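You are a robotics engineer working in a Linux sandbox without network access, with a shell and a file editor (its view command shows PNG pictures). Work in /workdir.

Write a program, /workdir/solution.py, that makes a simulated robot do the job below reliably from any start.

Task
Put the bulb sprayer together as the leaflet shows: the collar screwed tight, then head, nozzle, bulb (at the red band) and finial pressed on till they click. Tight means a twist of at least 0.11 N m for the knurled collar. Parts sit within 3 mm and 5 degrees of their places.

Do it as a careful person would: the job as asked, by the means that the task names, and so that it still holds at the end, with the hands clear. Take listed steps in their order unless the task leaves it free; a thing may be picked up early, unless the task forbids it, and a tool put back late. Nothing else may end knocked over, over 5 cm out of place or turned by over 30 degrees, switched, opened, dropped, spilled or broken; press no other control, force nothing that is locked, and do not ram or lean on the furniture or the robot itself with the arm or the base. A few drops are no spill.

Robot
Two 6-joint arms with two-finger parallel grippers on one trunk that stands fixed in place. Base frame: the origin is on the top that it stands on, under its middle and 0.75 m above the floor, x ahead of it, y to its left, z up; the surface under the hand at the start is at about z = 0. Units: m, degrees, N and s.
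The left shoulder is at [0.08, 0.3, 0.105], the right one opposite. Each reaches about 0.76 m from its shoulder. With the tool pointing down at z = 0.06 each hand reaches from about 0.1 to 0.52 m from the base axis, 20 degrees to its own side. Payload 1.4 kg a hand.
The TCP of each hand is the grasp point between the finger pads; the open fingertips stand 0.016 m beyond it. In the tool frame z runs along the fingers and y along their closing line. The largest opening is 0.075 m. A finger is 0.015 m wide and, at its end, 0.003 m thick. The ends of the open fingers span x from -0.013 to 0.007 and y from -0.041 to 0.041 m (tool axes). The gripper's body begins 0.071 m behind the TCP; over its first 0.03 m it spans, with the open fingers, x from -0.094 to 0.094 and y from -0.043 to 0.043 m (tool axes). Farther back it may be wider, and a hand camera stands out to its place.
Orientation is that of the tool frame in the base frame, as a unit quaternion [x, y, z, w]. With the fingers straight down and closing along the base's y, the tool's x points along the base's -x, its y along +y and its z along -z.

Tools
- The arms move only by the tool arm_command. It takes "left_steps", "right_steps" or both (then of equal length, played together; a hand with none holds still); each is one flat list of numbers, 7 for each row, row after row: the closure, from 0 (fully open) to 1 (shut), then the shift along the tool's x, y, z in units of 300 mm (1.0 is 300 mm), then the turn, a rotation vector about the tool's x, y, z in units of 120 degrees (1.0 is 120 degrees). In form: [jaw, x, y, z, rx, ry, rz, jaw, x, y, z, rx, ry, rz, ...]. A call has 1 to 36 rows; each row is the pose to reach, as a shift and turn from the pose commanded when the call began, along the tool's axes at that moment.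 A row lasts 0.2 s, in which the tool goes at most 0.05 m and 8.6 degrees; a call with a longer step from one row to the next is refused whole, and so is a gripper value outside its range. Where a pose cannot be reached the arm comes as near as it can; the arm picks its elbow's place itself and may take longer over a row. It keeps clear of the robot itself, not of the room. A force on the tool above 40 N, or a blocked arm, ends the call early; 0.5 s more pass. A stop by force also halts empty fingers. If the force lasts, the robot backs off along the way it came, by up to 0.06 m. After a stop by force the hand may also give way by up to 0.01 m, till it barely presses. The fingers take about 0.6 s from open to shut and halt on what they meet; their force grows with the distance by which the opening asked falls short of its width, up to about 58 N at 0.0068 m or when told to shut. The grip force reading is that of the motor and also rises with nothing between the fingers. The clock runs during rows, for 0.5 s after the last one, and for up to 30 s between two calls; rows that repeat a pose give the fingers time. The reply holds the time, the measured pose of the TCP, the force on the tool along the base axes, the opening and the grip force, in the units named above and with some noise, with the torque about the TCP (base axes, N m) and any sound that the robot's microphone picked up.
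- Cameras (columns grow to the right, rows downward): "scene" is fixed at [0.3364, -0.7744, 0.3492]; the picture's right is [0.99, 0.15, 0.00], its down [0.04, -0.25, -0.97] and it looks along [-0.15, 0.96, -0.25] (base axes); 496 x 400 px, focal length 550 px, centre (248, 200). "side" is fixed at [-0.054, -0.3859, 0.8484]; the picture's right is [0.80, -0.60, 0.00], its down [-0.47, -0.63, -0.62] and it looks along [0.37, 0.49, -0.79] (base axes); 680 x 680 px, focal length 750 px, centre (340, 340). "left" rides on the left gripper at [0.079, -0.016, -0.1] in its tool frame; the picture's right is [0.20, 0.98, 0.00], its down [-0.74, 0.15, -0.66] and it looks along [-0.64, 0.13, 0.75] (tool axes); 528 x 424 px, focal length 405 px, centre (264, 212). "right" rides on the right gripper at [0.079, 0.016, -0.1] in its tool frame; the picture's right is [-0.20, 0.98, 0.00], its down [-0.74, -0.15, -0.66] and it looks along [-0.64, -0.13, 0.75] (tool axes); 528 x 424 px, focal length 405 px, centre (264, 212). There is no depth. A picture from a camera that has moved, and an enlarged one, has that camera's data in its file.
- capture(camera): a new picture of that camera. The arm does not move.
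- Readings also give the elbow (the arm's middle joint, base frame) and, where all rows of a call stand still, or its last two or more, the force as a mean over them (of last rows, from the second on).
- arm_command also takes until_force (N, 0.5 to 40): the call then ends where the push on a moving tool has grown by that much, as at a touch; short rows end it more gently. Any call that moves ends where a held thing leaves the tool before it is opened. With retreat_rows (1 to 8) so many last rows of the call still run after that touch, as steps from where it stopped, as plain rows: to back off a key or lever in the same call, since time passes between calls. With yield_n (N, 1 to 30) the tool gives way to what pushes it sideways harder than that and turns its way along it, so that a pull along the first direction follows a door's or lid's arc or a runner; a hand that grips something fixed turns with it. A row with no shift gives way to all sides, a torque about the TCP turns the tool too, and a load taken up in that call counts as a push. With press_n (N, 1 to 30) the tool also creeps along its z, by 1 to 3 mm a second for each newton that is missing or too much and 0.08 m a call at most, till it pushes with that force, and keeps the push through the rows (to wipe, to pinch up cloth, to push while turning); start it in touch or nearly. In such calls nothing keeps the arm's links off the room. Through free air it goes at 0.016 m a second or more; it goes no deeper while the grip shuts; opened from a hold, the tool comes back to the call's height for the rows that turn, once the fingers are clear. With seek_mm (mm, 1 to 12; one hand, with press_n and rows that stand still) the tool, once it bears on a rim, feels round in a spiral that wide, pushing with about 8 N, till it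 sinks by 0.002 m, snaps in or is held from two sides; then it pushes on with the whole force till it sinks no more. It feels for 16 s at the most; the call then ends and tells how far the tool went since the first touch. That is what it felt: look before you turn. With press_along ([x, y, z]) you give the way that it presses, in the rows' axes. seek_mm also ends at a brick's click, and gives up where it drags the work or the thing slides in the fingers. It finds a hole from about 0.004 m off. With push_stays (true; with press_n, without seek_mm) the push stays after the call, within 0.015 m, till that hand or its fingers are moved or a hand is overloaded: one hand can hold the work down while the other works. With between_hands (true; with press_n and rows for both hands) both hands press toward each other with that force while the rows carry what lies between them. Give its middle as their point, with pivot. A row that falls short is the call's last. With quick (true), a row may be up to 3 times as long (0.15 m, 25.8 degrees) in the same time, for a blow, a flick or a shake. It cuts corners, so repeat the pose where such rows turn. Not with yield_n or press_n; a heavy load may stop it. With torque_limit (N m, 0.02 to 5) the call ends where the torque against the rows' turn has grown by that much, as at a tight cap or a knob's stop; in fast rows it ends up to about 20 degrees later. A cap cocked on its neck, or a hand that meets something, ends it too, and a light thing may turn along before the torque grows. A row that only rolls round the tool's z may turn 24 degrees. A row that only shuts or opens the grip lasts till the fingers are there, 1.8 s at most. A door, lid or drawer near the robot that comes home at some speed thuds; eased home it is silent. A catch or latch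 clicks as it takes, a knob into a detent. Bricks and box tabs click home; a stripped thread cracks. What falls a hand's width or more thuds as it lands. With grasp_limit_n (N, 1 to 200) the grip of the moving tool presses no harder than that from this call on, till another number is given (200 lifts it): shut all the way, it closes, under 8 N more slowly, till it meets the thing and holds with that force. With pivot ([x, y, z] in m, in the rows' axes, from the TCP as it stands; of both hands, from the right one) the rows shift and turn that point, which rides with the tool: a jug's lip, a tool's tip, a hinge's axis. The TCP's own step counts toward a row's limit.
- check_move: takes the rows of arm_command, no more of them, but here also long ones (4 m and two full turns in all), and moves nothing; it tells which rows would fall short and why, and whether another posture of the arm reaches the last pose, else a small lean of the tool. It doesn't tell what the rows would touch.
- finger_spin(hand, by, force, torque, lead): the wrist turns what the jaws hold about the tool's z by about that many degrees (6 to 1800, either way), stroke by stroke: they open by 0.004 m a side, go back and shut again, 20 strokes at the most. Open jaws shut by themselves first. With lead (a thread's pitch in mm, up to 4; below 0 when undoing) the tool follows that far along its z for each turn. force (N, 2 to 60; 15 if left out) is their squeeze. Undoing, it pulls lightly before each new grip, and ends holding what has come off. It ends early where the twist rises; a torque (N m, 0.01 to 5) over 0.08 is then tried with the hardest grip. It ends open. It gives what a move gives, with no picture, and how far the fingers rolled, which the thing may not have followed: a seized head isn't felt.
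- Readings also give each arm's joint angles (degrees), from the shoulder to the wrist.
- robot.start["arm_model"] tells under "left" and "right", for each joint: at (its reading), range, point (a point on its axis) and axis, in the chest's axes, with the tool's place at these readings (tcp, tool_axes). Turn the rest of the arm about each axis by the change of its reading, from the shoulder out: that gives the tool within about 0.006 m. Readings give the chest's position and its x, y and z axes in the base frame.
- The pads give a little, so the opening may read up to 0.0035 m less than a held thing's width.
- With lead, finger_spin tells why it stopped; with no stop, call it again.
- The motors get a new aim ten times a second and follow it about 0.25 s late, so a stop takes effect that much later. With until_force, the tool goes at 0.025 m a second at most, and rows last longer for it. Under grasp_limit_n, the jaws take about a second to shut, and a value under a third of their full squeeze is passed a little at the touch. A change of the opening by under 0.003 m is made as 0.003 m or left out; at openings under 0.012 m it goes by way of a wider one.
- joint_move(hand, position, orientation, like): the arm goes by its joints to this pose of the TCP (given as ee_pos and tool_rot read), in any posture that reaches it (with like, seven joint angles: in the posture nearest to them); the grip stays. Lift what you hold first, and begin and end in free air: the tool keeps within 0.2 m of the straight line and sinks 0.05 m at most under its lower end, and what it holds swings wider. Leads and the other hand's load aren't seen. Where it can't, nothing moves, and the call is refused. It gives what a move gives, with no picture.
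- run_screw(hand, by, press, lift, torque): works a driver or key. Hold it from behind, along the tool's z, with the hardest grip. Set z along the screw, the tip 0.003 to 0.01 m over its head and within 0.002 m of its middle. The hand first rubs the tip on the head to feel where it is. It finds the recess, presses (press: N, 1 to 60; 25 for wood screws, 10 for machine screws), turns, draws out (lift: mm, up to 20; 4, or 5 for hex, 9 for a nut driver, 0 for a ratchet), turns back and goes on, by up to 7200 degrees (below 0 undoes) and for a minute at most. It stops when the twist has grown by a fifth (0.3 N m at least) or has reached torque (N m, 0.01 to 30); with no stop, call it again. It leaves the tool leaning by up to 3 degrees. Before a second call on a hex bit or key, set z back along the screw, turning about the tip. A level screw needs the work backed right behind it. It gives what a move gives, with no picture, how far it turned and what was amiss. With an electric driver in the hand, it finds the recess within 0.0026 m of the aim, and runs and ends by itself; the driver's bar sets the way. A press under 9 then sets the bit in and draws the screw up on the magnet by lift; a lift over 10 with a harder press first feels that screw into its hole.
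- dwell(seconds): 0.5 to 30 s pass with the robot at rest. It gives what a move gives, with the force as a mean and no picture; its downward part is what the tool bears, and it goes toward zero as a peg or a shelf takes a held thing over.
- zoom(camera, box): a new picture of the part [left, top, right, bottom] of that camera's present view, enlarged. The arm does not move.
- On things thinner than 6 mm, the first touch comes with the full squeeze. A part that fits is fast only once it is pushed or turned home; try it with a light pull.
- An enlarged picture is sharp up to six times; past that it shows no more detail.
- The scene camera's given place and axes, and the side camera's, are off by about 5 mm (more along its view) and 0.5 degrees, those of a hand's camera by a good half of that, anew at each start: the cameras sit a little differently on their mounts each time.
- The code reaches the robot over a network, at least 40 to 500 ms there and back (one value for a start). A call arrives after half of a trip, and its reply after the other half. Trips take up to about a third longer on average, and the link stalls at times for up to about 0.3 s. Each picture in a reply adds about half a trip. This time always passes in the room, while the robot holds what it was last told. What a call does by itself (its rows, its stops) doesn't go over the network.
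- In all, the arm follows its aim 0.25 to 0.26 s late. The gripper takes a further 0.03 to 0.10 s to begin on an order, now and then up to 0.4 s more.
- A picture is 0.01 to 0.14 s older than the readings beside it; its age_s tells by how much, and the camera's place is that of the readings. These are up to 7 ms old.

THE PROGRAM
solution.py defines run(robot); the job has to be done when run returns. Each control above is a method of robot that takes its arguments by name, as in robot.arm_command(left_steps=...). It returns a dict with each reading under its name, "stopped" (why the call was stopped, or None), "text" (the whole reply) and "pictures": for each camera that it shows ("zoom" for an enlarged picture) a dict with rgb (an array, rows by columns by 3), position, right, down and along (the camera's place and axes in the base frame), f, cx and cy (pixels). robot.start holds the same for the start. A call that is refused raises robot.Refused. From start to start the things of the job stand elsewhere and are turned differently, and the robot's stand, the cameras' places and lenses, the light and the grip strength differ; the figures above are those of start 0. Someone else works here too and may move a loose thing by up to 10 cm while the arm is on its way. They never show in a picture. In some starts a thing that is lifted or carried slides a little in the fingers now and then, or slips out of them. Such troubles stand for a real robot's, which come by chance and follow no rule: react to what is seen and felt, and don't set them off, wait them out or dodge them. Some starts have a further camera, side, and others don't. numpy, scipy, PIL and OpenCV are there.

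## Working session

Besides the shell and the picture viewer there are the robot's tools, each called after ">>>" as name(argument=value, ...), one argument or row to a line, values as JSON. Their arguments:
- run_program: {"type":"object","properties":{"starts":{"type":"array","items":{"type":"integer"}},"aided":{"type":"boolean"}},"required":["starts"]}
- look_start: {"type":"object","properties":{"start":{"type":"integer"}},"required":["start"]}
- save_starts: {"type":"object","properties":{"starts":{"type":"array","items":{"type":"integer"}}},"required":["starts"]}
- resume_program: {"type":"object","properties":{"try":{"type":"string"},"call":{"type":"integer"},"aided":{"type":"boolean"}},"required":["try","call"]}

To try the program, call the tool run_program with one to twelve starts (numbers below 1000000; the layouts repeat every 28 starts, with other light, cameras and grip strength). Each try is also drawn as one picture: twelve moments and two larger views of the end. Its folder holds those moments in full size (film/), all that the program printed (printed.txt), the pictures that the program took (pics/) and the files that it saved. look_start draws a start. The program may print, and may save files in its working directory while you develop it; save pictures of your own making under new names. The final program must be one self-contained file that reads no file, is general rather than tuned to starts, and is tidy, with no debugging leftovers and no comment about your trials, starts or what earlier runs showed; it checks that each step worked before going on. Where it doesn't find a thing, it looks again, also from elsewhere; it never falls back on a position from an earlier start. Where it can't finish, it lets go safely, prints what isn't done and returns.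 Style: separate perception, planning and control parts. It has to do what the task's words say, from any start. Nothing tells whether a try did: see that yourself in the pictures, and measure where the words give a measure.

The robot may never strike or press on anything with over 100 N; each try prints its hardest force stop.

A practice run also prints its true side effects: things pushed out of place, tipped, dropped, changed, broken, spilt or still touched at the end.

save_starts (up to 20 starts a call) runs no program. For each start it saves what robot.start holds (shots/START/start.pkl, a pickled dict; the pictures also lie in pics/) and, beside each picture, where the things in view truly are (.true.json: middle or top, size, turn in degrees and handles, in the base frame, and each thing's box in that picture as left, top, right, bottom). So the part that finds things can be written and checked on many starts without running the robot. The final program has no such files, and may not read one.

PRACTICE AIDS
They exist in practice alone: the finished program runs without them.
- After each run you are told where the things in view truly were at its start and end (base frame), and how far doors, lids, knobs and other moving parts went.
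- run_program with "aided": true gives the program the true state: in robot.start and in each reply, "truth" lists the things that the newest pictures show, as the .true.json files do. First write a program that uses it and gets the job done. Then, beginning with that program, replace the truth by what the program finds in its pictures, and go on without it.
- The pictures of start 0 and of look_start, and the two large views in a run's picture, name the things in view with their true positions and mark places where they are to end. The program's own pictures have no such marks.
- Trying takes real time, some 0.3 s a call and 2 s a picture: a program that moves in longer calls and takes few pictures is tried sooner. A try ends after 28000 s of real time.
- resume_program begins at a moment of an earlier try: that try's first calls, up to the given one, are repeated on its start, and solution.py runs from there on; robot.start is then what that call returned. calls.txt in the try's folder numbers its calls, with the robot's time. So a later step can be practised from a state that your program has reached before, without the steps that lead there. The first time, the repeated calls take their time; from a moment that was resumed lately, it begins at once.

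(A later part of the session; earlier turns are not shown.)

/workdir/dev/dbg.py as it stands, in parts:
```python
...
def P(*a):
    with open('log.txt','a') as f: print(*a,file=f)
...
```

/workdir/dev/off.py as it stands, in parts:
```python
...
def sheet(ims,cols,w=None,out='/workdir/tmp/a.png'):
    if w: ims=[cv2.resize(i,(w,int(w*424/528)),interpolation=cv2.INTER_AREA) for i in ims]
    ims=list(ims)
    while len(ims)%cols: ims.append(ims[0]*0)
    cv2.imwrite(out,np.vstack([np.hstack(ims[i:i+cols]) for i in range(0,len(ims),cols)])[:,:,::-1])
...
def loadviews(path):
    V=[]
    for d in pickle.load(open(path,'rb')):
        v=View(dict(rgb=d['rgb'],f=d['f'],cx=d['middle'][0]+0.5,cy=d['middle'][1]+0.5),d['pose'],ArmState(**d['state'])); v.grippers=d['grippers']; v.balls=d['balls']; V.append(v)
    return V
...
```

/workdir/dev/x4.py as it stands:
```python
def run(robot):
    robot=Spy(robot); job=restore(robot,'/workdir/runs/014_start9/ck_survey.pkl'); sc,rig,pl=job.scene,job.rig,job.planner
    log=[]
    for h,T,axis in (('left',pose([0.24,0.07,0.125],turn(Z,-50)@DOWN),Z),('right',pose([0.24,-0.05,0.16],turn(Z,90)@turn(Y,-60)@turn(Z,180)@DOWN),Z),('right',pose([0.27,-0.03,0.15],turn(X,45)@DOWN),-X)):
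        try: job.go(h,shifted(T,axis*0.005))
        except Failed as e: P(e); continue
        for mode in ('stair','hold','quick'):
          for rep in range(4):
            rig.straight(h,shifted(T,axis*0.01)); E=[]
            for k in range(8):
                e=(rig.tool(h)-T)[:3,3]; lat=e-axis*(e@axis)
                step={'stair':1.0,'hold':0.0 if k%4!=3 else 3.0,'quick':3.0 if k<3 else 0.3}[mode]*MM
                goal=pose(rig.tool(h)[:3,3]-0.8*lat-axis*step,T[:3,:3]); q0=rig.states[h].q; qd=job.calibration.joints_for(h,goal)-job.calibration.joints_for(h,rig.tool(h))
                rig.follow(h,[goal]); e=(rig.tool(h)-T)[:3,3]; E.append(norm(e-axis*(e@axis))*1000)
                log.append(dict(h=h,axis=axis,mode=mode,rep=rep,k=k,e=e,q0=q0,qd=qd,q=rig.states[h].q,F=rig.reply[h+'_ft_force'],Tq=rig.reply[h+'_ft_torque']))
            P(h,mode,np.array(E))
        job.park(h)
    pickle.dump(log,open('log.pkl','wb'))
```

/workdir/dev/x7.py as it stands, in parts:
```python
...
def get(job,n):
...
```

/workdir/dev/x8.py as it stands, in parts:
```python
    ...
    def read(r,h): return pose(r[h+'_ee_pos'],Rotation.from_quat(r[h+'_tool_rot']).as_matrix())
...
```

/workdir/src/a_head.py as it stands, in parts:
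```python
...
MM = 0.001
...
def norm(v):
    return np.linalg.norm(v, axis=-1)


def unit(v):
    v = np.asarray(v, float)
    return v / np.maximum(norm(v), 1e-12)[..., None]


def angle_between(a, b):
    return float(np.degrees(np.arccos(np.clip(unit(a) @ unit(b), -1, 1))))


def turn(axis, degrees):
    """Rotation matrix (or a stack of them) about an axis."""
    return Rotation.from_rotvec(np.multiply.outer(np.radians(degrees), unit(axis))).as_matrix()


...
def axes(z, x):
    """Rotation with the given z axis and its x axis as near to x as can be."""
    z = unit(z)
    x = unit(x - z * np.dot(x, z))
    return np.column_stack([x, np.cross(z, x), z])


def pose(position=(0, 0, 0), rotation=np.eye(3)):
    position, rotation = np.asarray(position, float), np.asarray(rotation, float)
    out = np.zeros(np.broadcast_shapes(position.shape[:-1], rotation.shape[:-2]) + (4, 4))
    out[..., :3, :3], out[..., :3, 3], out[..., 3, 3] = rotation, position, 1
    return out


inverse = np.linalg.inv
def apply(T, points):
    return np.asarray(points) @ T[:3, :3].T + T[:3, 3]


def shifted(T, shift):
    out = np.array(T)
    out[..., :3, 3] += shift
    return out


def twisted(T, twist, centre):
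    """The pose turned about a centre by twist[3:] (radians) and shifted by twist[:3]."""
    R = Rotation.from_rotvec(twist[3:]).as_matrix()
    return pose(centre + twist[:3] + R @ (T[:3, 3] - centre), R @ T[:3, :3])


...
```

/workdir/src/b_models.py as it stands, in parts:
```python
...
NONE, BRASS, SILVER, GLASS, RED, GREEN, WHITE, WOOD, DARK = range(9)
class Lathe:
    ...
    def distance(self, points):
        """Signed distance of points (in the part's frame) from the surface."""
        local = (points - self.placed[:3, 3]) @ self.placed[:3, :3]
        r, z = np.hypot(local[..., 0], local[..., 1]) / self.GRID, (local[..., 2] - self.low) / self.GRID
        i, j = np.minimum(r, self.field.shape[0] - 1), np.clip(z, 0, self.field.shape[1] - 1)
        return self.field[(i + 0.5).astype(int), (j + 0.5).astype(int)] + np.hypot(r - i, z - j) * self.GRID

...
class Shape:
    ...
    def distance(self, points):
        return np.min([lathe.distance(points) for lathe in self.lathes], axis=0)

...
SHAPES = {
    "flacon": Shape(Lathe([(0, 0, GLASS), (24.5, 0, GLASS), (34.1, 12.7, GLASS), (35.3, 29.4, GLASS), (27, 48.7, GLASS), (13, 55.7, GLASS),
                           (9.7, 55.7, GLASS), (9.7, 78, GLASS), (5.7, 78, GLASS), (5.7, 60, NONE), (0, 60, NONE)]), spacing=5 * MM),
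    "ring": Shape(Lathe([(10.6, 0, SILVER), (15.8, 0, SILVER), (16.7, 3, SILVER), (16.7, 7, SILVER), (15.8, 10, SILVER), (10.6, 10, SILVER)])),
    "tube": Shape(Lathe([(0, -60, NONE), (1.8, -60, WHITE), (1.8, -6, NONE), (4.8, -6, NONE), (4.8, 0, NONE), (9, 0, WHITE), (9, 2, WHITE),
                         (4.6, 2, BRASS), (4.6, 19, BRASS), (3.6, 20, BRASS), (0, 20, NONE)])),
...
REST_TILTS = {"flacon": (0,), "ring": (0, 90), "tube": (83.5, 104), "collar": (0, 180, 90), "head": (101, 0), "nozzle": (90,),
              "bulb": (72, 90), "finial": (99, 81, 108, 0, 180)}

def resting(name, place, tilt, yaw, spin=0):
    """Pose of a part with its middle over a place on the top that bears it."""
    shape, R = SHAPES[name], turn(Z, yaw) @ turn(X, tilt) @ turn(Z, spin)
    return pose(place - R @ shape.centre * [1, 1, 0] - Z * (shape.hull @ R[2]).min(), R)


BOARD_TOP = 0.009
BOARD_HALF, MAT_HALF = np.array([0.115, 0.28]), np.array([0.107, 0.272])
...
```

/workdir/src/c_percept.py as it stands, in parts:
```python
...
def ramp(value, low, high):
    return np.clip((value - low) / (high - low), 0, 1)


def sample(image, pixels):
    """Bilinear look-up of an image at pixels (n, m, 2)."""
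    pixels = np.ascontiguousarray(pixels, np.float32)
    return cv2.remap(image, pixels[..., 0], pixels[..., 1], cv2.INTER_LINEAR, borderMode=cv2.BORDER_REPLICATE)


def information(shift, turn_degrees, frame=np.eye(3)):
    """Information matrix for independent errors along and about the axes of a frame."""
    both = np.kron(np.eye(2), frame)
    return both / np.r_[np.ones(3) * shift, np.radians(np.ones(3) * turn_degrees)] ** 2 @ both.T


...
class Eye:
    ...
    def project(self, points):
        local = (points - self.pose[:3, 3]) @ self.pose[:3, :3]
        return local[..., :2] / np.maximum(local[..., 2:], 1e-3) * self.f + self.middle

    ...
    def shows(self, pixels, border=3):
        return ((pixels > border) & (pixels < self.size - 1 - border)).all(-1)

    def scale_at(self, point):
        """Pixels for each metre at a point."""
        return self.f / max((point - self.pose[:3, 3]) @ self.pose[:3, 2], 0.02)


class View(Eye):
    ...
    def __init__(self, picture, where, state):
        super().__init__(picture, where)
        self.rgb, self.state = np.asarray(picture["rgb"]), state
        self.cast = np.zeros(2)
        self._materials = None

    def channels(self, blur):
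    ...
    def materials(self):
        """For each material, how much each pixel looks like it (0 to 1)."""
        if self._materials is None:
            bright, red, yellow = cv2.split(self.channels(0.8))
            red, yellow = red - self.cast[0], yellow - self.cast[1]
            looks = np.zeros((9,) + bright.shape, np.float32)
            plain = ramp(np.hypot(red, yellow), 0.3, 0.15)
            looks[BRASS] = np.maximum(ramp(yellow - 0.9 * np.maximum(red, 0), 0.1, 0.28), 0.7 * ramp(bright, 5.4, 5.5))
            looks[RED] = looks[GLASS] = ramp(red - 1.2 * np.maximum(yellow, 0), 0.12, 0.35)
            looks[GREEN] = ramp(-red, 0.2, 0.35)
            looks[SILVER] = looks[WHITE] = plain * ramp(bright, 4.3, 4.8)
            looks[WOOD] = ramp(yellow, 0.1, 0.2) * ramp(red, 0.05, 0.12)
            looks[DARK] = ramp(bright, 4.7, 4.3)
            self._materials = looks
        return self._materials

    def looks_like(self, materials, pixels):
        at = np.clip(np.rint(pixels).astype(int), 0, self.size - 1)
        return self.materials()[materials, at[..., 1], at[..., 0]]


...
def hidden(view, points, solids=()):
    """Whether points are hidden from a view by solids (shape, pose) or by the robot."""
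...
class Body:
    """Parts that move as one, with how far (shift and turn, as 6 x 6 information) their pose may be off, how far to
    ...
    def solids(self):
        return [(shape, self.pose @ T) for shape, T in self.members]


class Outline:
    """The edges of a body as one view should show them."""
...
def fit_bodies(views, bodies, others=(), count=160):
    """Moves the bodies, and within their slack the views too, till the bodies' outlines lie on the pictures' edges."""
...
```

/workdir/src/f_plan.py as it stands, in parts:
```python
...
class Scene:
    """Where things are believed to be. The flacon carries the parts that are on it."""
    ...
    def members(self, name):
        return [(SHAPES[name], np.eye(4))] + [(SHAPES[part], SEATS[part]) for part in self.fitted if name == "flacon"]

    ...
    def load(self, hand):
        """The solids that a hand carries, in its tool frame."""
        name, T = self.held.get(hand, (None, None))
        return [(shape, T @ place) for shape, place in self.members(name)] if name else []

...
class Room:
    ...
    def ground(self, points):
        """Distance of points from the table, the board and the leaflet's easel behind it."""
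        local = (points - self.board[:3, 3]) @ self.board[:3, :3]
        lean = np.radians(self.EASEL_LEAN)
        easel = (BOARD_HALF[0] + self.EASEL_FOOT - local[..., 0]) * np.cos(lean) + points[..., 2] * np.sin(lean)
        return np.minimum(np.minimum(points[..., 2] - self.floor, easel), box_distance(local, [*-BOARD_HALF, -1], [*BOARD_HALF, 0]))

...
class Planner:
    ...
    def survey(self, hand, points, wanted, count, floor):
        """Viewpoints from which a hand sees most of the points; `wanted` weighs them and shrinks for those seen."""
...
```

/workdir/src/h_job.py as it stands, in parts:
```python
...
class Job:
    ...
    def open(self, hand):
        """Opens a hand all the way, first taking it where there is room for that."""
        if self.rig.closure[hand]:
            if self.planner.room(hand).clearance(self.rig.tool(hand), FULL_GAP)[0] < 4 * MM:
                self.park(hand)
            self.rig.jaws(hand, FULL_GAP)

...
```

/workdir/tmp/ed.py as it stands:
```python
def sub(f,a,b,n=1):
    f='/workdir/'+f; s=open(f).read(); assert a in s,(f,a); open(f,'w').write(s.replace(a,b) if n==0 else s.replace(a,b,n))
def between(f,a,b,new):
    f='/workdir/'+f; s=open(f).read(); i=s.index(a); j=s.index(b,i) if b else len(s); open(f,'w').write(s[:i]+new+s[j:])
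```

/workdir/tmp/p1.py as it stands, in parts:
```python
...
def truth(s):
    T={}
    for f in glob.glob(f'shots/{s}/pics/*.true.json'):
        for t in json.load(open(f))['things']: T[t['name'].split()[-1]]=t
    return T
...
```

View /workdir/tmp/a.png

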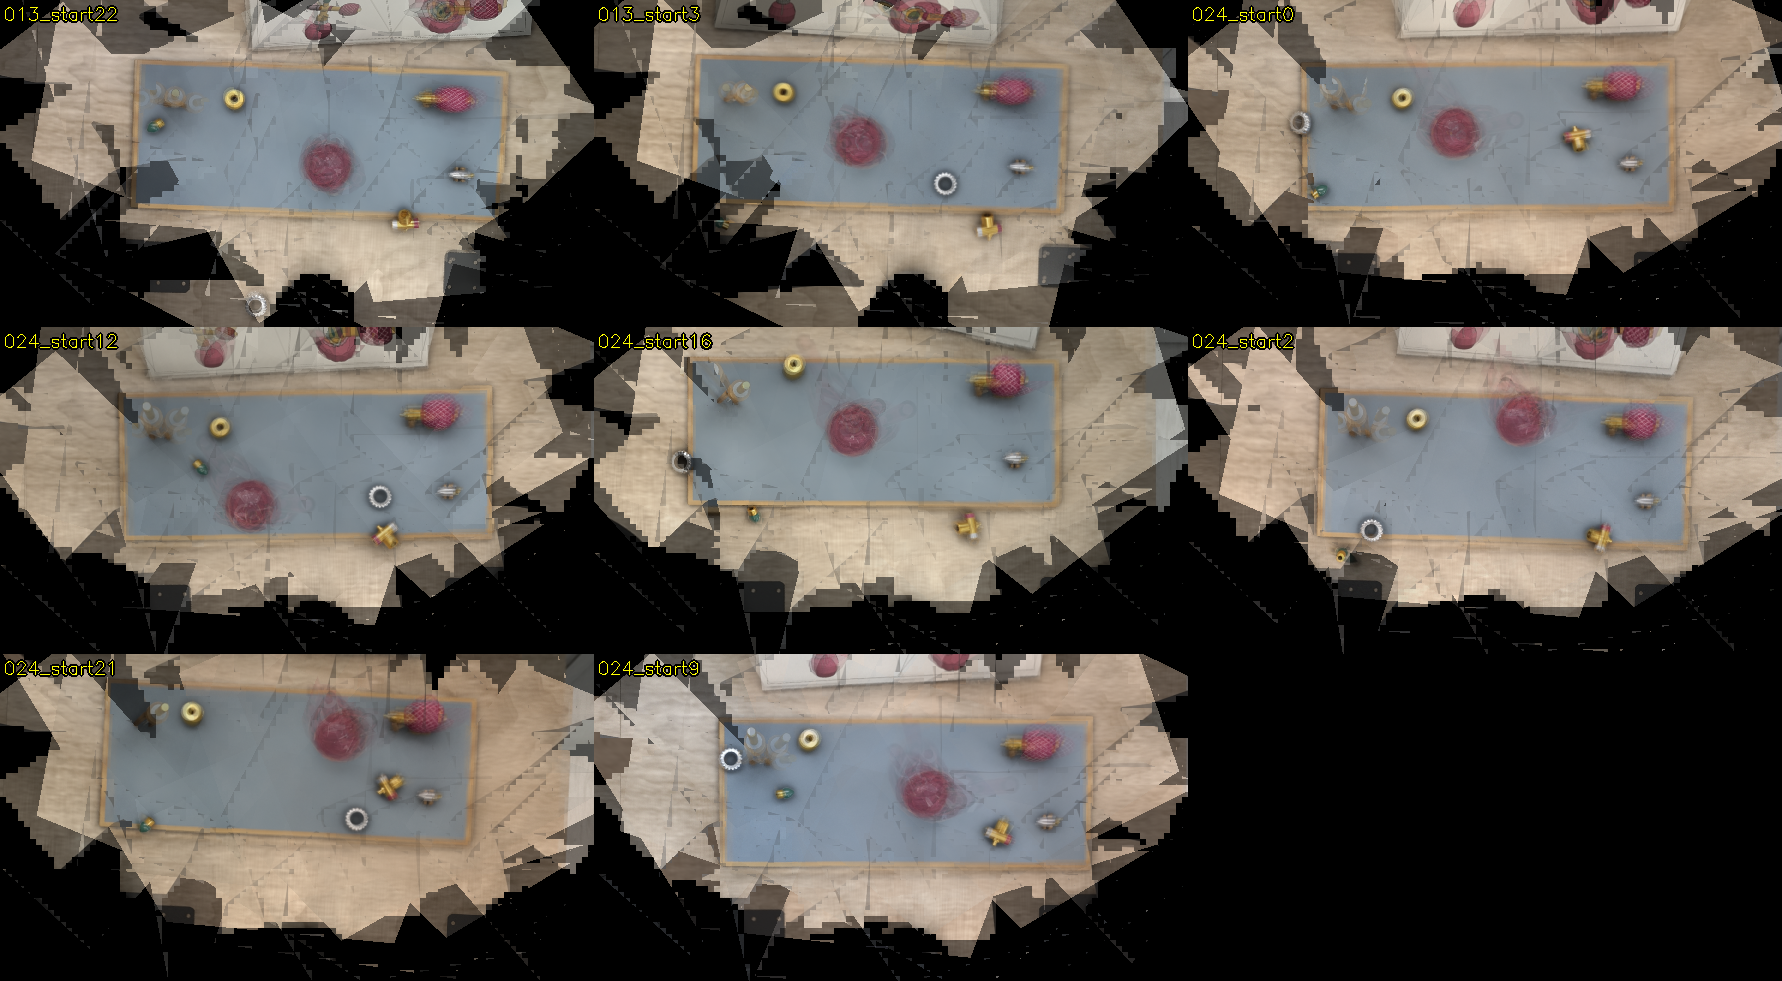

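```bash
cd /workdir; cat > tmp/q.py <<'E'
exec(open('tmp/p1.py').read().split("if __name__")[0])
for s in range(28):
    T=truth(s); b=T['board']; B=inverse(pose([*b['centre'][:2],0],turn(Z,b['yaw']+90)))
    def f(n):
        if n not in T: return n+' ?'
        c=np.array(T[n]['centre']); return '%s %d,%d,%d t%d'%(n[:2],*(c*1000),T[n]['tilt'])
    print(s,'B %d,%d,%d'%(*(np.array(b['centre'][:2])*1000),b['yaw']+90),*[f(n)+' |' for n in ['flacon','ring','collar','head','finial']])
E
timeout 300 python3 tmp/q.py
```

```text
0 B 266,21,1 fl 268,74,48 t0 | ri 282,304,13 t35 | co 318,152,17 t0 | he 263,-111,17 t101 | fi 180,274,17 t99 |
1 B 312,83,3 fl 261,75,48 t0 | ri 232,203,14 t0 | co 378,223,17 t0 | he 329,-67,17 t101 | fi 214,255,17 t99 |
2 B 263,0,0 fl 329,-16,48 t0 | ri 163,199,14 t0 | co 330,136,17 t0 | he 161,-144,17 t101 | fi 126,243,13 t180 |
3 B 263,50,0 fl 248,80,48 t0 | ri 190,-50,14 t0 | co 319,196,17 t0 | he 125,-118,8 t101 | fi 119,285,8 t99 |
4 B 313,50,0 fl 366,26,48 t0 | ri 267,254,14 t0 | co 368,180,17 t0 | he 179,-78,11 t82 | fi 205,224,17 t99 |
5 B 216,84,0 fl 233,82,48 t0 | ri 190,205,14 t0 | co 374,199,17 t0 | he 236,-112,17 t101 | fi 169,257,17 t99 |
6 B 266,84,0 fl 325,104,48 t0 | ri 238,-50,14 t0 | co 411,217,17 t0 | he 183,-51,11 t85 | fi 172,294,8 t81 |
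7 B 320,-19,1 fl 351,-74,48 t0 | ri 205,132,14 t0 | co 370,142,17 t0 | he 246,-152,17 t101 | fi 258,227,17 t99 |
8 B 266,-16,0 fl 243,5,48 t0 | ri 269,110,14 t0 | co 376,130,17 t0 | he 283,-147,17 t101 | fi 175,215,17 t99 |
9 B 263,0,0 fl 258,-27,48 t0 | ri 313,264,14 t0 | co 340,147,17 t0 | he 200,-138,17 t101 | fi 261,182,17 t99 |
10 B 263,0,0 fl 295,34,48 t0 | ri 141,-140,11 t25 | co 344,129,17 t0 | he 298,-100,17 t101 | fi 195,218,17 t99 |
11 B 256,32,2 fl 229,76,48 t0 | ri 266,311,14 t0 | co 338,172,17 t0 | he 138,-142,13 t125 | fi 236,235,17 t99 |
12 B 267,7,0 fl 209,93,48 t0 | ri 217,-102,14 t0 | co 321,137,17 t0 | he 158,-110,17 t101 | fi 262,166,17 t99 |
13 B 263,0,0 fl 310,-21,48 t0 | ri 174,209,14 t0 | co 344,162,17 t0 | he 128,-151,8 t101 | fi 177,271,17 t99 |
14 B 263,0,0 fl 196,22,48 t0 | ri 254,103,14 t0 | co 362,151,17 t0 | he 278,-113,17 t101 | fi 229,260,17 t99 |
15 B 308,61,3 fl 321,113,48 t0 | ri 210,205,14 t0 | co 405,216,17 t0 | he 174,-50,8 t101 | fi 317,312,17 t99 |
16 B 313,50,0 fl 308,85,48 t0 | ri 265,339,11 t21 | co 407,171,17 t0 | he 169,-94,8 t101 | fi 184,229,9 t108 |
17 B 313,50,0 fl 272,67,48 t0 | ri 244,214,14 t0 | co 405,186,17 t0 | he 200,-68,17 t101 | fi 167,239,8 t82 |
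18 B 256,-14,3 fl 265,-63,48 t0 | ri 257,275,11 t23 | co 356,121,17 t0 | he 188,-168,17 t101 | fi 246,208,17 t99 |
19 B 263,0,0 fl 227,-53,48 t0 | ri 144,232,13 t30 | co 318,130,17 t0 | he 259,-154,17 t101 | fi 175,164,17 t99 |
20 B 216,34,0 fl 305,42,48 t0 | ri 255,236,14 t0 | co 352,164,17 t0 | he 163,-108,17 t101 | fi 182,269,17 t99 |
21 B 313,50,0 fl 348,-19,48 t0 | ri 230,-55,14 t0 | co 375,199,17 t0 | he 281,-101,17 t101 | fi 206,260,17 t99 |
22 B 263,0,0 fl 223,-14,48 t0 | ri 9,91,5 t0 | co 318,130,17 t0 | he 144,-133,14 t130 | fi 275,248,17 t99 |
23 B 264,19,2 fl 326,37,48 t0 | ri 191,183,14 t0 | co 362,191,17 t0 | he 255,-107,17 t101 | fi 195,276,17 t99 |
24 B 216,34,0 fl 199,-7,48 t0 | ri 266,134,14 t0 | co 318,130,17 t0 | he 155,-137,17 t103 | fi 294,180,17 t99 |
25 B 263,0,0 fl 302,-41,48 t0 | ri 181,123,14 t0 | co 315,152,17 t0 | he 190,-52,17 t101 | fi 121,181,8 t81 |
26 B 266,-1,1 fl 250,70,48 t0 | ri 145,110,12 t28 | co 324,147,17 t0 | he 129,-106,8 t101 | fi 270,242,17 t99 |
27 B 266,84,0 fl 298,100,48 t0 | ri 192,-89,12 t27 | co 365,222,17 t0 | he 285,-60,17 t101 | fi 170,283,8 t81 |
```

```bash
cd /workdir; cat > src/e_find.py <<'E'

MAIN_MATERIAL = {"flacon": GLASS, "ring": SILVER, "tube": BRASS, "collar": BRASS, "head": BRASS, "nozzle": SILVER, "bulb": RED, "finial": GREEN}
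EDGE_TILTS = {"ring": (28,), "head": (83, 127), "finial": (115,), "collar": (25,)}


def ground_height(board, points):
    local = (points - board[:3, 3]) @ board[:3, :2]
    return BOARD_TOP * (np.abs(local) < BOARD_HALF).all(-1)


def grounded(name, T, board):
    """The pose let down on to the board or the table and, where that is flat, tipped into the way that the part rests."""
    shape = SHAPES[name]
    if name == "ring" and T[2, 2] < 0:
        T = T @ pose(2 * shape.centre, turn(X, 180))
    tilt = angle_between(T[:3, 2], Z)
    error = min((rest - tilt for rest in REST_TILTS[name]), key=abs)
    if np.ptp(ground_height(board, apply(T, shape.hull))) == 0 and abs(error) < 12 or abs(error) < 4:
        T = twisted(T, np.r_[0, 0, 0, unit(np.cross(Z, T[:3, 2])) * np.radians(error)], apply(T, shape.centre))
    points = apply(T, np.vstack([shape.hull, shape.skin[:, :3]]))
    lifts = ground_height(board, points) - points[:, 2]
    return shifted(T, Z * min(lifts.max(), max(-points[:, 2].min(), 1 * MM) if lifts.max() > 5 * MM else np.inf))


class Finder:
    """Finds resting parts in pictures taken from several places."""

    STEP = 4 * MM
    GRID = np.stack(np.meshgrid(np.arange(-0.06, 0.47, STEP), np.arange(-0.42, 0.47, STEP), [0], indexing="ij"), -1)[:, :, 0]
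    SHIFTS = np.stack(np.meshgrid(np.arange(-4, 5), np.arange(-4, 5), [0]), -1).reshape(-1, 3) * 2 * MM

    def __init__(self, views, board):
        self.views, self.board = views, board
        self.ground = self.GRID + Z * ground_height(board, self.GRID)[..., None]
        self.weights = [self._weights(view) for view in views]

    def _weights(self, view):
        """How well a view shows each place of the grid."""
        points = self.ground[1::3, 1::3] + Z * 0.01
        seen = view.shows(view.project(points), 8)
        seen[seen] = ~hidden(view, points[seen])
        return cv2.resize(seen * np.minimum(0.25 / norm(points - view.pose[:3, 3]), 1.2) ** 2, self.GRID.shape[1::-1])

    def places(self, name, others):
        """The places where the views most agree in showing a patch of a part's main material."""
        shape = SHAPES[name]
        size = min(shape.radius, 0.03) / self.STEP
        points = self.ground + Z * (0.035 if name == "flacon" else 0.01)
        votes = sum(weight * sample(view.marks()[MAIN_MATERIAL[name]], view.project(points)) for view, weight in zip(self.views, self.weights))
        votes = votes / (sum(self.weights) + 0.3) * ((self.GRID - self.board[:3, 3]) @ self.board[:3, 0] < BOARD_HALF[0] + 0.012)
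        for other, T in others:
            near = norm(points - apply(T, other.centre)) < other.radius + 5 * MM
            votes[near] *= other.distance(apply(inverse(T), points[near])) > 4 * MM
        votes = cv2.GaussianBlur(votes, (0, 0), 0.55 * size) - 0.7 * cv2.GaussianBlur(votes, (0, 0), 1.6 * size)
        found, best = [], votes.max()
        while len(found) < 3 and votes.max() > max(0.03, 0.35 * best):
            found.append(np.unravel_index(np.argmax(votes), votes.shape))
            votes *= norm(self.GRID - self.GRID[found[-1]]) > 1.5 * size * self.STEP
        return found

    def _views_of(self, cell):
        """Up to four views that show a place well and from different sides."""
        worth = np.array([weight[cell] for weight in self.weights])
        rays, chosen = unit([view.pose[:3, 3] - self.ground[cell] for view in self.views]), []
        while len(chosen) < 4 and worth.max() > 0.05:
            chosen.append(np.argmax(worth))
            worth = worth * np.minimum(norm(rays - rays[chosen[-1]]) / 0.4, 1) ** 0.5
        return [self.views[k] for k in chosen]

    @staticmethod
    def likeness(name, poses, views, shifts):
        """For each pose and each shift of it, how well the part's colours agree with the views."""
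        shape = SHAPES[name]
        skin = shape.skin[np.isin(shape.skin[:, 6], (NONE, DARK), invert=True)]
        skin = skin[np.linspace(0, len(skin) - 1, 220).astype(int)]
        materials, R = skin[:, 6].astype(int), poses[:, :3, :3].transpose(0, 2, 1)
        points, normals = skin[:, :3] @ R + poses[:, None, :3, 3], skin[:, 3:6] @ R
        rarity, middle, total = 1 + 1.5 * (materials != MAIN_MATERIAL[name]), points.mean((0, 1)), 0
        for view in views:
            weights = np.maximum(normals @ unit(view.pose[:3, 3] - middle), 0) * rarity
            pixels = view.project(points).astype(np.float32)[:, None] + (view.project(middle + shifts) - view.project(middle)).astype(np.float32)[:, None]
            at = np.clip((pixels + 0.5).astype(int), 0, view.size - 1)
            total += (view.marks()[materials, at[..., 1], at[..., 0]] * weights[:, None]).sum(-1) / weights.sum(-1)[:, None]
        return total / len(views)

    def guesses(self, name, place, views):
        """The few resting poses about a place that agree best with the views."""
        at_edge = np.ptp(ground_height(self.board, place + self.SHIFTS * 2.5)) > 0
        tilts = REST_TILTS[name] + (EDGE_TILTS.get(name, ()) if at_edge else ())
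        poses = np.array([resting(name, place, tilt, yaw, spin) for tilt in tilts for spin in ((0, 180) if name == "head" else [0])
                          for yaw in (range(0, 360, 20) if tilt % 180 or name == "head" else [0])])
        if at_edge:
            hulls = SHAPES[name].hull @ poses[:, :3, :3].transpose(0, 2, 1) + poses[:, None, :3, 3]
            poses[:, 2, 3] += np.minimum((ground_height(self.board, hulls) - hulls[..., 2]).max(1), 5 * MM)
        shifts = self.SHIFTS * (2 if name in ("tube", "bulb") else 1)
        table = self.likeness(name, poses, views, shifts)
        poses, scores, found = shifted(poses, shifts[table.argmax(1)]), table.max(1), []
        while len(found) < 3 and scores.max() > 0.85 * table.max():
            found.append(poses[np.argmax(scores)])
            scores *= (poses[:, :3, 2] @ found[-1][:3, 2] < 0.92) | ((name == "head") & (poses[:, :3, 0] @ found[-1][:3, 0] < 0.8))
        return found

    def find(self, name, members, others):
        """The best-fitting body for a part, with a rating from 0 to 1; `others` are the solids known to be about."""
        best = 0.0, None
        for cell in self.places(name, others):
            views = self._views_of(cell)
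            for T in self.guesses(name, self.ground[cell], views) if views else []:
                body = Body(members, T, information([5 * MM, 5 * MM, 2.5 * MM], 0.5 if name == "flacon" else 6), 4 * MM)
                fit_bodies([copy.copy(view) for view in views], [body], others, 70)
                rating = np.sqrt(body.support * self.likeness(name, body.pose[None], views, np.zeros((1, 3)))[0, 0]) * (1 - 0.2 / len(views) ** 2)
                self.trace(name, body, rating, views)
                if rating > best[0]:
                    best = rating, grounded(name, body.pose, self.board)
            if best[0] > 0.68:
                break
        return best

    def trace(self, *a):
        pass
E
python3 - <<'E'
exec(open('/workdir/tmp/ed.py').read())
sub('src/c_percept.py','''        self.cast = np.zeros(2)
        self._materials = None
''','''        self._materials = self._marks = None
''')
sub('src/c_percept.py','''            red, yellow = red - self.cast[0], yellow - self.cast[1]
''','')
sub('src/c_percept.py','''    def looks_like(self''','''    def marks(self):
        """The same, but the metals count only where they stand out from what is round them."""
        if self._marks is None:
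            small = cv2.resize(self.rgb, None, fx=100 / self.f, fy=100 / self.f, interpolation=cv2.INTER_AREA)
            round_about = cv2.resize(cv2.medianBlur(small, 29), self.size.tolist()).astype(np.float32)
            change = np.log((cv2.GaussianBlur(self.rgb.astype(np.float32), (0, 0), 0.8) + 12) / (round_about + 12))
            self._marks = self.materials().copy()
            self._marks[[BRASS, SILVER, WHITE]] *= cv2.GaussianBlur(ramp(norm(change), 0.12, 0.35), (0, 0), 1.0)
        return self._marks

    def looks_like(self''')
sub('src/b_models.py','"finial": (99, 81, 108, 0, 180)','"finial": (99, 81, 0, 180)')
E
cat > tmp/det.py <<'E'
exec(open('tmp/p1.py').read().split("if __name__")[0])
import re
ims=[]; LOG=[]
Finder.trace=lambda s,n,b,r,v: LOG.append('(%d,%d t%d r%.2f s%.2f c%.2f v%d)'%(*(b.centre[:2]*1000),angle_between(b.pose[:3,2],Z),r,b.support,b.colour,len(v)))
for run in sorted(glob.glob('runs/*/survey.pkl')):
    if not re.search(sys.argv[1],run): continue
    V=loadviews(run)[:16]; st=pickle.load(open(run.replace('survey','ck_survey'),'rb')); sc=Scene(); sc.board=B=st['scene']['board']; T=truth(int(re.search(r'start(\d+)',run)[1])%28)
    sc.poses['tube']=B@pose(np.array([45,220,63])*MM); sc.poses['nozzle']=B@pose(np.array([-45,-228,14])*MM,axes(Y,Z)); sc.poses['bulb']=B@pose(np.array([65,-142.5,20])*MM,axes(-Y,Z))
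    t=time.time(); F=Finder(V,B); print(run,'%.1fs'%(time.time()-t))
    for n in ['flacon','collar','head','finial','ring']:
        t=time.time(); LOG.clear(); r,P=F.find(n,sc.members(n),sc.solids())
        if P is None: print('  ',n,'NONE'); ims.append(np.zeros((200,200,3),np.uint8)); continue
        c=apply(P,SHAPES[n].centre); sc.poses[n]=P
        print('  ',n,'r%.2f'%r,((c-T[n]['centre'])*1000).round(0),'tilt %d/%d'%(angle_between(P[:3,2],Z),T[n]['tilt']),'%.1fs'%(time.time()-t),*(LOG if len(sys.argv)>2 else [len(LOG)]))
        v=max([v for v in V if v.shows(v.project(c),20) and not hidden(v,c[None])[0]] or V[:1],key=lambda v:v.scale_at(c)); u=v.project(c); h=(SHAPES[n].radius+0.008)*v.scale_at(c); k=100/h
        im=cv2.warpAffine(v.rgb,np.array([[k,0,100-u[0]*k],[0,k,100-u[1]*k]]),(200,200),flags=cv2.INTER_CUBIC)
        for p in (Outline(v,Body(sc.members(n),P,None),[(SHAPES[n],P)],100).pixels-u)*k+100: cv2.circle(im,tuple(int(x) for x in np.rint(p*16)),12,(0,255,0),-1,cv2.LINE_AA,4)
        ims.append(im)
sheet(ims,10)
E
timeout 400 python3 tmp/det.py '024|013_start3|013_start22' v
```

```text
Traceback (most recent call last):
  File "/workdir/tmp/det.py", line 7, in <module>
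    V=loadviews(run)[:16]; st=pickle.load(open(run.replace('survey','ck_survey'),'rb')); sc=Scene(); sc.board=B=st['scene']['board']; T=truth(int(re.search(r'start(\d+)',run)[1])%28)
                                          ~~~~^^^^^^^^^^^^^^^^^^^^^^^^^^^^^^^^^^^^^^^^
FileNotFoundError: [Errno 2] No such file or directory: 'runs/013_start22/ck_survey.pkl'
```

View /workdir/tmp/a.png

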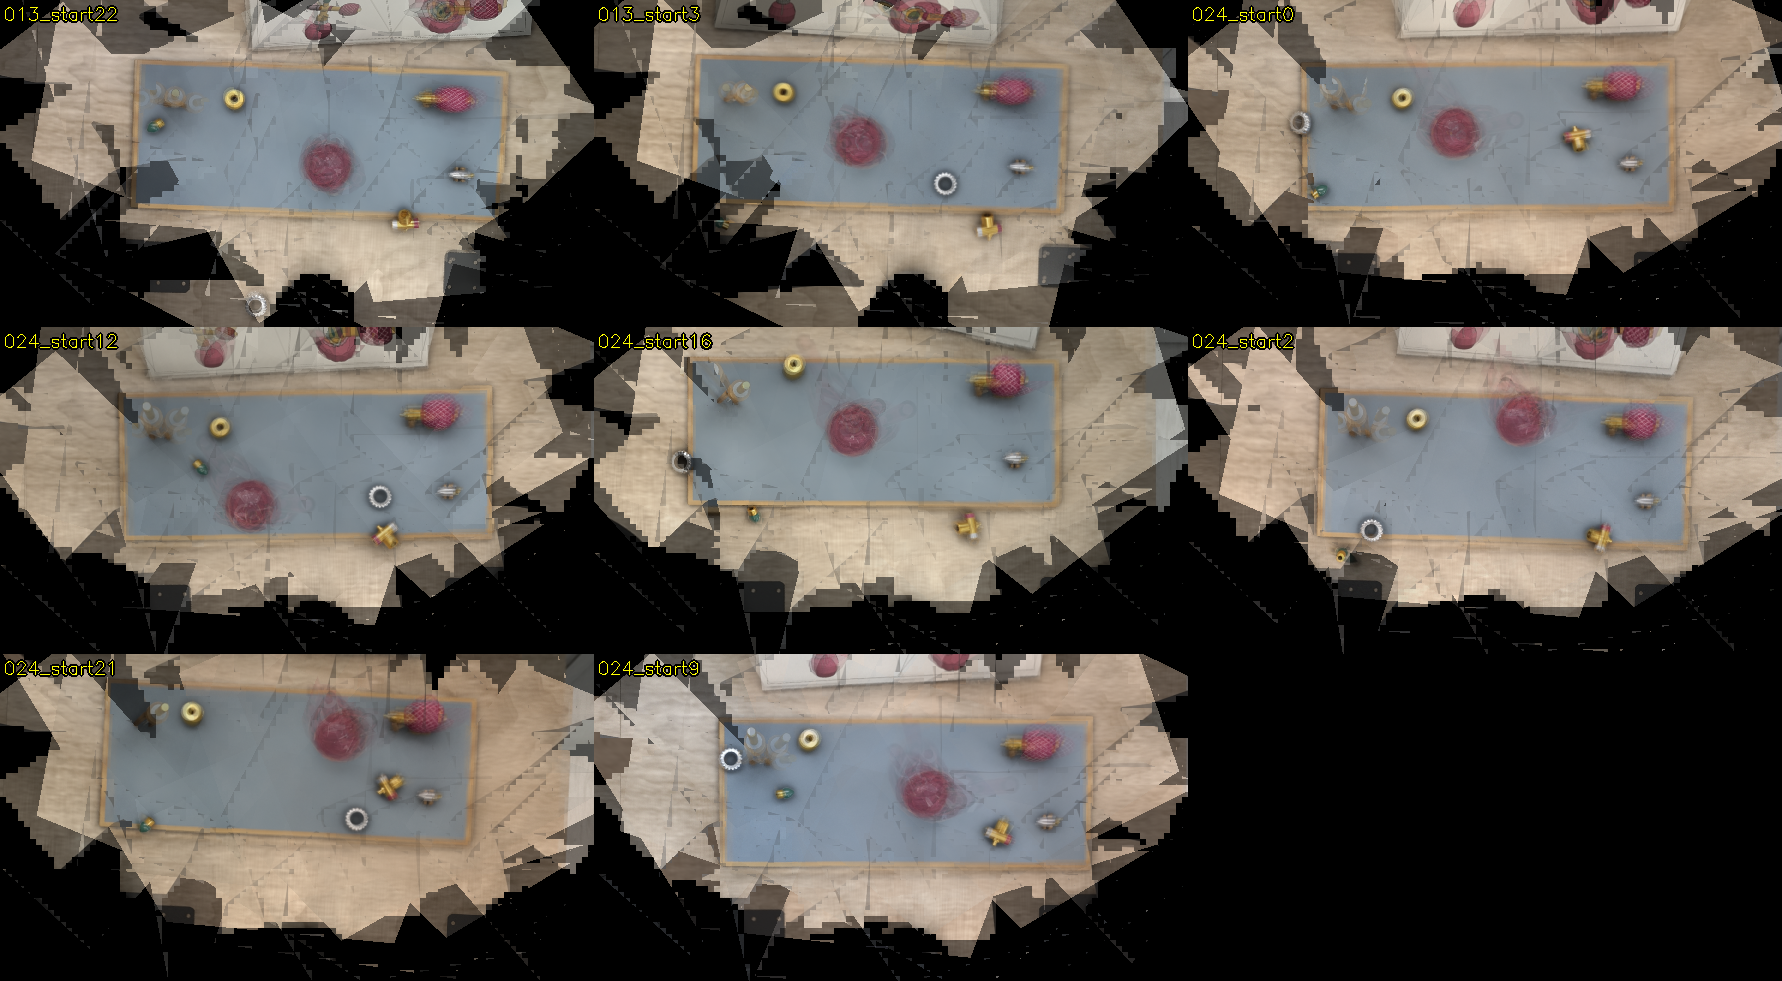

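```bash
cd /workdir; python3 - <<'E'
exec(open('/workdir/tmp/ed.py').read())
sub('tmp/det.py',"""st=pickle.load(open(run.replace('survey','ck_survey'),'rb')); sc=Scene(); sc.board=B=st['scene']['board']; T=truth(int(re.search(r'start(\\d+)',run)[1])%28)""","""sc=Scene(); T=truth(int(re.search(r'start(\\d+)',run)[1])%28); ck=run.replace('survey','ck_survey')
    sc.board=B=pickle.load(open(ck,'rb'))['scene']['board'] if os.path.exists(ck) else pose([*T['board']['centre'][:2],BOARD_TOP],turn(Z,T['board']['yaw']+90))""")
E
timeout 400 python3 tmp/det.py '024|013_start3|013_start22' v
```

```text
runs/013_start22/survey.pkl 0.3s
   flacon r0.73 [-2. -8.  0.] tilt 0/0 0.6s (222,-19 t0 r0.73 s0.75 c0.87 v4)
   collar r0.83 [  3. -11.   0.] tilt 0/0 0.9s (140,-133 t91 r0.60 s0.46 c0.77 v4) (140,-135 t89 r0.64 s0.54 c0.80 v4) (142,-131 t86 r0.59 s0.45 c0.81 v4) (320,118 t1 r0.83 s0.82 c0.96 v4) (320,120 t82 r0.52 s0.33 c0.87 v4) (320,118 t92 r0.49 s0.30 c0.88 v4)
   head r0.78 [-7. -5. -1.] tilt 128/130 1.2s (136,-137 t128 r0.78 s0.83 c0.88 v4) (136,-137 t104 r0.63 s0.59 c0.77 v4) (134,-135 t91 r0.51 s0.42 c0.68 v4)
   finial r0.76 [  7. -10.   0.] tilt 99/99 0.3s (280,238 t99 r0.76 s0.81 c0.67 v4) (282,240 t87 r0.68 s0.66 c0.62 v4)
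   ring r0.63 [1. 0. 0.] tilt 0/0 0.9s (14,80 t92 r0.55 s0.47 c0.98 v2) (16,80 t90 r0.56 s0.48 c0.93 v2) (14,88 t0 r0.63 s0.66 c0.94 v2) (132,288 t86 r0.62 s0.64 c0.96 v1) (132,288 t93 r0.62 s0.64 c0.96 v1) (128,282 t89 r0.32 s0.18 c0.98 v1) (360,240 t31 r0.29 s0.14 c0.92 v4) (362,242 t86 r0.30 s0.16 c0.96 v4) (362,238 t95 r0.27 s0.12 c0.96 v4)
runs/013_start3/survey.pkl 0.3s
   flacon r0.69 [ 9. -7.  0.] tilt 0/0 0.4s (258,74 t0 r0.69 s0.69 c0.90 v4)
   collar r0.69 [-185. -315.   -3.] tilt 90/0 0.5s (134,-117 t80 r0.69 s0.56 c0.90 v4) (130,-119 t90 r0.64 s0.50 c0.85 v4) (132,-121 t90 r0.63 s0.49 c0.80 v4)
   head r0.35 [202. 301.  20.] tilt 0/101 0.9s (332,190 t96 r0.33 s0.20 c0.65 v4) (328,182 t106 r0.35 s0.23 c0.62 v4) (328,182 t4 r0.35 s0.23 c0.65 v4)
   finial r0.51 [15. -5.  0.] tilt 99/99 0.1s (134,280 t107 r0.51 s0.67 c0.46 v1) (130,280 t102 r0.48 s0.58 c0.48 v1) (130,280 t116 r0.37 s0.40 c0.44 v1)
   ring r0.65 [ 5. -6.  0.] tilt 0/0 1.3s (114,-225 t91 r0.33 s0.17 c0.85 v3) (116,-221 t89 r0.30 s0.15 c0.89 v3) (112,-217 t89 r0.33 s0.18 c0.80 v3) (196,-55 t2 r0.65 s0.66 c0.87 v4) (198,-41 t89 r0.49 s0.40 c0.82 v4) (198,-41 t90 r0.49 s0.40 c0.82 v4) (378,302 t92 r0.25 s0.14 c0.77 v3) (380,300 t89 r0.22 s0.12 c0.76 v3) (370,306 t90 r0.26 s0.17 c0.67 v3)
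runs/024_start0/survey.pkl 0.3s
   flacon r0.78 [ 2. -1.  0.] tilt 0/0 0.4s (270,76 t0 r0.78 s0.73 c0.89 v4)
   collar r0.83 [ 3. -2.  0.] tilt 0/0 0.4s (322,150 t2 r0.83 s0.81 c0.92 v4) (322,150 t176 r0.73 s0.63 c0.93 v4) (320,150 t88 r0.50 s0.31 c0.85 v4)
   head r0.74 [ 1. -3.  0.] tilt 101/101 0.4s (264,-113 t102 r0.74 s0.77 c0.81 v4)
   finial r0.64 [ 4. -1.  0.] tilt 99/99 0.2s (184,272 t98 r0.64 s0.80 c0.50 v3) (184,272 t90 r0.60 s0.73 c0.49 v3)
   ring r0.51 [-1. -8. 13.] tilt 90/35 1.4s (278,296 t90 r0.49 s0.45 c0.84 v4) (282,296 t89 r0.51 s0.50 c0.87 v4) (284,294 t88 r0.49 s0.45 c0.88 v4) (128,278 t92 r0.27 s0.17 c0.74 v2) (128,276 t90 r0.25 s0.15 c0.71 v2) (128,282 t92 r0.28 s0.20 c0.76 v2) (392,220 t29 r0.45 s0.34 c0.95 v4) (388,220 t90 r0.34 s0.20 c0.89 v4) (388,220 t89 r0.34 s0.20 c0.89 v4)
runs/024_start12/survey.pkl 0.3s
   flacon r0.76 [-2.  2.  0.] tilt 0/0 0.4s (206,94 t0 r0.76 s0.73 c0.88 v4)
   collar r0.74 [-2.  4.  0.] tilt 0/0 0.9s (154,-109 t87 r0.65 s0.52 c0.83 v4) (154,-109 t92 r0.66 s0.53 c0.84 v4) (154,-107 t92 r0.58 s0.44 c0.76 v4) (318,140 t3 r0.74 s0.71 c0.83 v4) (318,140 t176 r0.68 s0.59 c0.87 v4) (318,142 t88 r0.46 s0.29 c0.78 v4)
   head r0.81 [0. 2. 1.] tilt 100/101 1.1s (158,-107 t99 r0.81 s0.81 c0.87 v4) (156,-107 t100 r0.81 s0.81 c0.87 v4) (156,-107 t119 r0.73 s0.64 c0.85 v4)
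   finial r0.72 [-3.  3.  0.] tilt 99/99 0.4s (258,170 t99 r0.72 s0.72 c0.67 v4) (258,168 t89 r0.64 s0.59 c0.62 v4) (262,166 t93 r0.48 s0.37 c0.47 v4)
   ring r0.59 [-1.  2.  0.] tilt 0/0 1.1s (216,-95 t5 r0.59 s0.55 c0.82 v4) (210,-87 t89 r0.46 s0.40 c0.80 v4) (212,-87 t89 r0.45 s0.38 c0.79 v4) (68,34 t91 r0.35 s0.22 c0.95 v1) (68,34 t88 r0.35 s0.22 c0.95 v1) (72,32 t89 r0.31 s0.18 c0.94 v1) (382,256 t87 r0.35 s0.20 c0.84 v3) (382,256 t92 r0.35 s0.20 c0.85 v3) (384,262 t88 r0.28 s0.14 c0.88 v3)
runs/024_start16/survey.pkl 0.3s
   flacon r0.82 [ 3. -0.  0.] tilt 0/0 0.4s (312,84 t0 r0.82 s0.83 c0.91 v4)
   collar r0.80 [2. 0. 0.] tilt 0/0 0.9s (172,-89 t91 r0.62 s0.50 c0.80 v4) (170,-89 t94 r0.61 s0.52 c0.74 v4) (170,-89 t89 r0.60 s0.46 c0.78 v4) (410,170 t179 r0.71 s0.66 c0.95 v4) (410,170 t0 r0.80 s0.87 c0.94 v4) (404,172 t81 r0.56 s0.43 c0.88 v4)
   head r0.80 [3. 1. 0.] tilt 101/101 0.7s (172,-91 t100 r0.80 s0.82 c0.88 v4) (172,-91 t103 r0.47 s0.40 c0.62 v4)
   finial r0.69 [ 3. -0.  0.] tilt 111/108 0.5s (188,228 t111 r0.69 s0.78 c0.69 v4) (184,230 t105 r0.65 s0.72 c0.65 v4) (186,234 t116 r0.48 s0.44 c0.57 v4)
   ring r0.45 [ 171. -451.   13.] tilt 90/21 1.5s (436,-115 t91 r0.40 s0.26 c0.83 v4) (434,-113 t87 r0.42 s0.28 c0.83 v4) (436,-109 t91 r0.45 s0.35 c0.81 v4) (438,-39 t30 r0.41 s0.26 c0.96 v3) (438,-37 t92 r0.33 s0.20 c0.94 v3) (436,-37 t89 r0.35 s0.22 c0.95 v3) (436,128 t94 r0.40 s0.27 c0.79 v4) (438,128 t92 r0.30 s0.15 c0.87 v4) (440,126 t89 r0.28 s0.13 c0.90 v4)
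runs/024_start2/survey.pkl 0.3s
   flacon r0.73 [-3. -8.  0.] tilt 0/0 0.4s (328,-23 t0 r0.73 s0.68 c0.86 v4)
   collar r0.79 [ 0. -8.  0.] tilt 0/0 0.9s (152,-141 t89 r0.62 s0.48 c0.80 v4) (154,-143 t90 r0.59 s0.45 c0.78 v4) (156,-143 t92 r0.61 s0.48 c0.77 v4) (330,128 t2 r0.79 s0.79 c0.89 v4) (330,128 t178 r0.69 s0.62 c0.91 v4) (330,128 t84 r0.47 s0.29 c0.80 v4)
   head r0.80 [-6. -4.  0.] tilt 101/101 1.2s (156,-145 t99 r0.80 s0.84 c0.86 v4) (154,-147 t128 r0.70 s0.65 c0.82 v4) (154,-147 t78 r0.58 s0.48 c0.75 v4)
   finial NONE
   ring r0.55 [ 5. -3.  0.] tilt 0/0 1.7s (382,40 t89 r0.33 s0.23 c0.88 v4) (382,42 t91 r0.32 s0.22 c0.88 v4) (384,40 t89 r0.31 s0.21 c0.88 v4) (172,196 t3 r0.55 s0.51 c0.77 v4) (180,194 t92 r0.41 s0.34 c0.87 v4) (178,192 t88 r0.41 s0.34 c0.88 v4) (382,80 t86 r0.34 s0.23 c0.88 v4) (382,80 t93 r0.34 s0.23 c0.88 v4) (384,76 t88 r0.20 s0.10 c0.89 v4)
runs/024_start21/survey.pkl 0.3s
   flacon r0.76 [ -5. -15.   0.] tilt 0/0 0.4s (344,-31 t0 r0.76 s0.71 c0.89 v4)
   collar r0.78 [  4. -17.   0.] tilt 0/0 0.9s (272,-115 t86 r0.61 s0.50 c0.85 v4) (272,-113 t93 r0.61 s0.49 c0.88 v4) (270,-115 t88 r0.50 s0.35 c0.80 v4) (380,182 t177 r0.72 s0.62 c0.91 v4) (380,182 t2 r0.78 s0.74 c0.90 v4) (376,182 t84 r0.59 s0.45 c0.81 v4)
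   head r0.73 [ -8. -12.   1.] tilt 101/101 0.4s (272,-111 t99 r0.73 s0.72 c0.83 v4)
   finial r0.66 [ 8. -7.  0.] tilt 98/99 0.4s (214,252 t95 r0.66 s0.66 c0.55 v3) (212,250 t110 r0.56 s0.48 c0.56 v3) (212,252 t87 r0.64 s0.64 c0.49 v3)
   ring r0.40 [216. 316.  -2.] tilt 30/0 0.6s (188,346 t87 r0.17 s0.05 c1.00 v1) (188,346 t92 r0.17 s0.05 c1.00 v1) (184,352 t90 r0.19 s0.07 c0.99 v1) (442,260 t90 r0.21 s0.08 c0.73 v2) (446,260 t30 r0.40 s0.27 c0.87 v2) (440,260 t90 r0.28 s0.16 c0.72 v2) (144,-395 t89 r0.29 s0.13 c1.00 v1) (144,-395 t90 r0.29 s0.13 c1.00 v1) (146,-395 t88 r0.28 s0.14 c1.00 v1)
runs/024_start9/survey.pkl 0.3s
   flacon r0.77 [1. 2. 0.] tilt 0/0 0.4s (260,-25 t0 r0.77 s0.77 c0.84 v4)
   collar r0.74 [0. 2. 0.] tilt 0/0 0.9s (202,-135 t88 r0.61 s0.45 c0.89 v4) (202,-135 t90 r0.57 s0.40 c0.87 v4) (200,-137 t85 r0.57 s0.45 c0.71 v4) (340,148 t2 r0.74 s0.72 c0.85 v4) (340,148 t177 r0.67 s0.59 c0.86 v4) (338,148 t87 r0.51 s0.34 c0.75 v4)
   head r0.75 [2. 1. 1.] tilt 101/101 0.7s (202,-137 t99 r0.75 s0.72 c0.83 v4) (200,-135 t106 r0.50 s0.40 c0.66 v4)
   finial r0.77 [1. 1. 0.] tilt 99/99 0.4s (260,182 t99 r0.77 s0.79 c0.80 v4) (262,182 t90 r0.69 s0.64 c0.71 v4) (264,184 t99 r0.54 s0.44 c0.57 v4)
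   ring r0.68 [1. 1. 0.] tilt 0/0 1.6s (312,264 t3 r0.64 s0.62 c0.87 v4) (300,260 t93 r0.50 s0.41 c0.77 v4) (300,258 t87 r0.48 s0.38 c0.76 v4) (384,236 t87 r0.36 s0.22 c0.91 v4) (388,236 t28 r0.45 s0.34 c0.96 v4) (384,240 t90 r0.31 s0.16 c0.91 v4) (312,268 t20 r0.62 s0.55 c0.97 v3) (314,268 t24 r0.62 s0.53 c0.93 v3) (314,268 t3 r0.68 s0.64 c0.87 v3)
```

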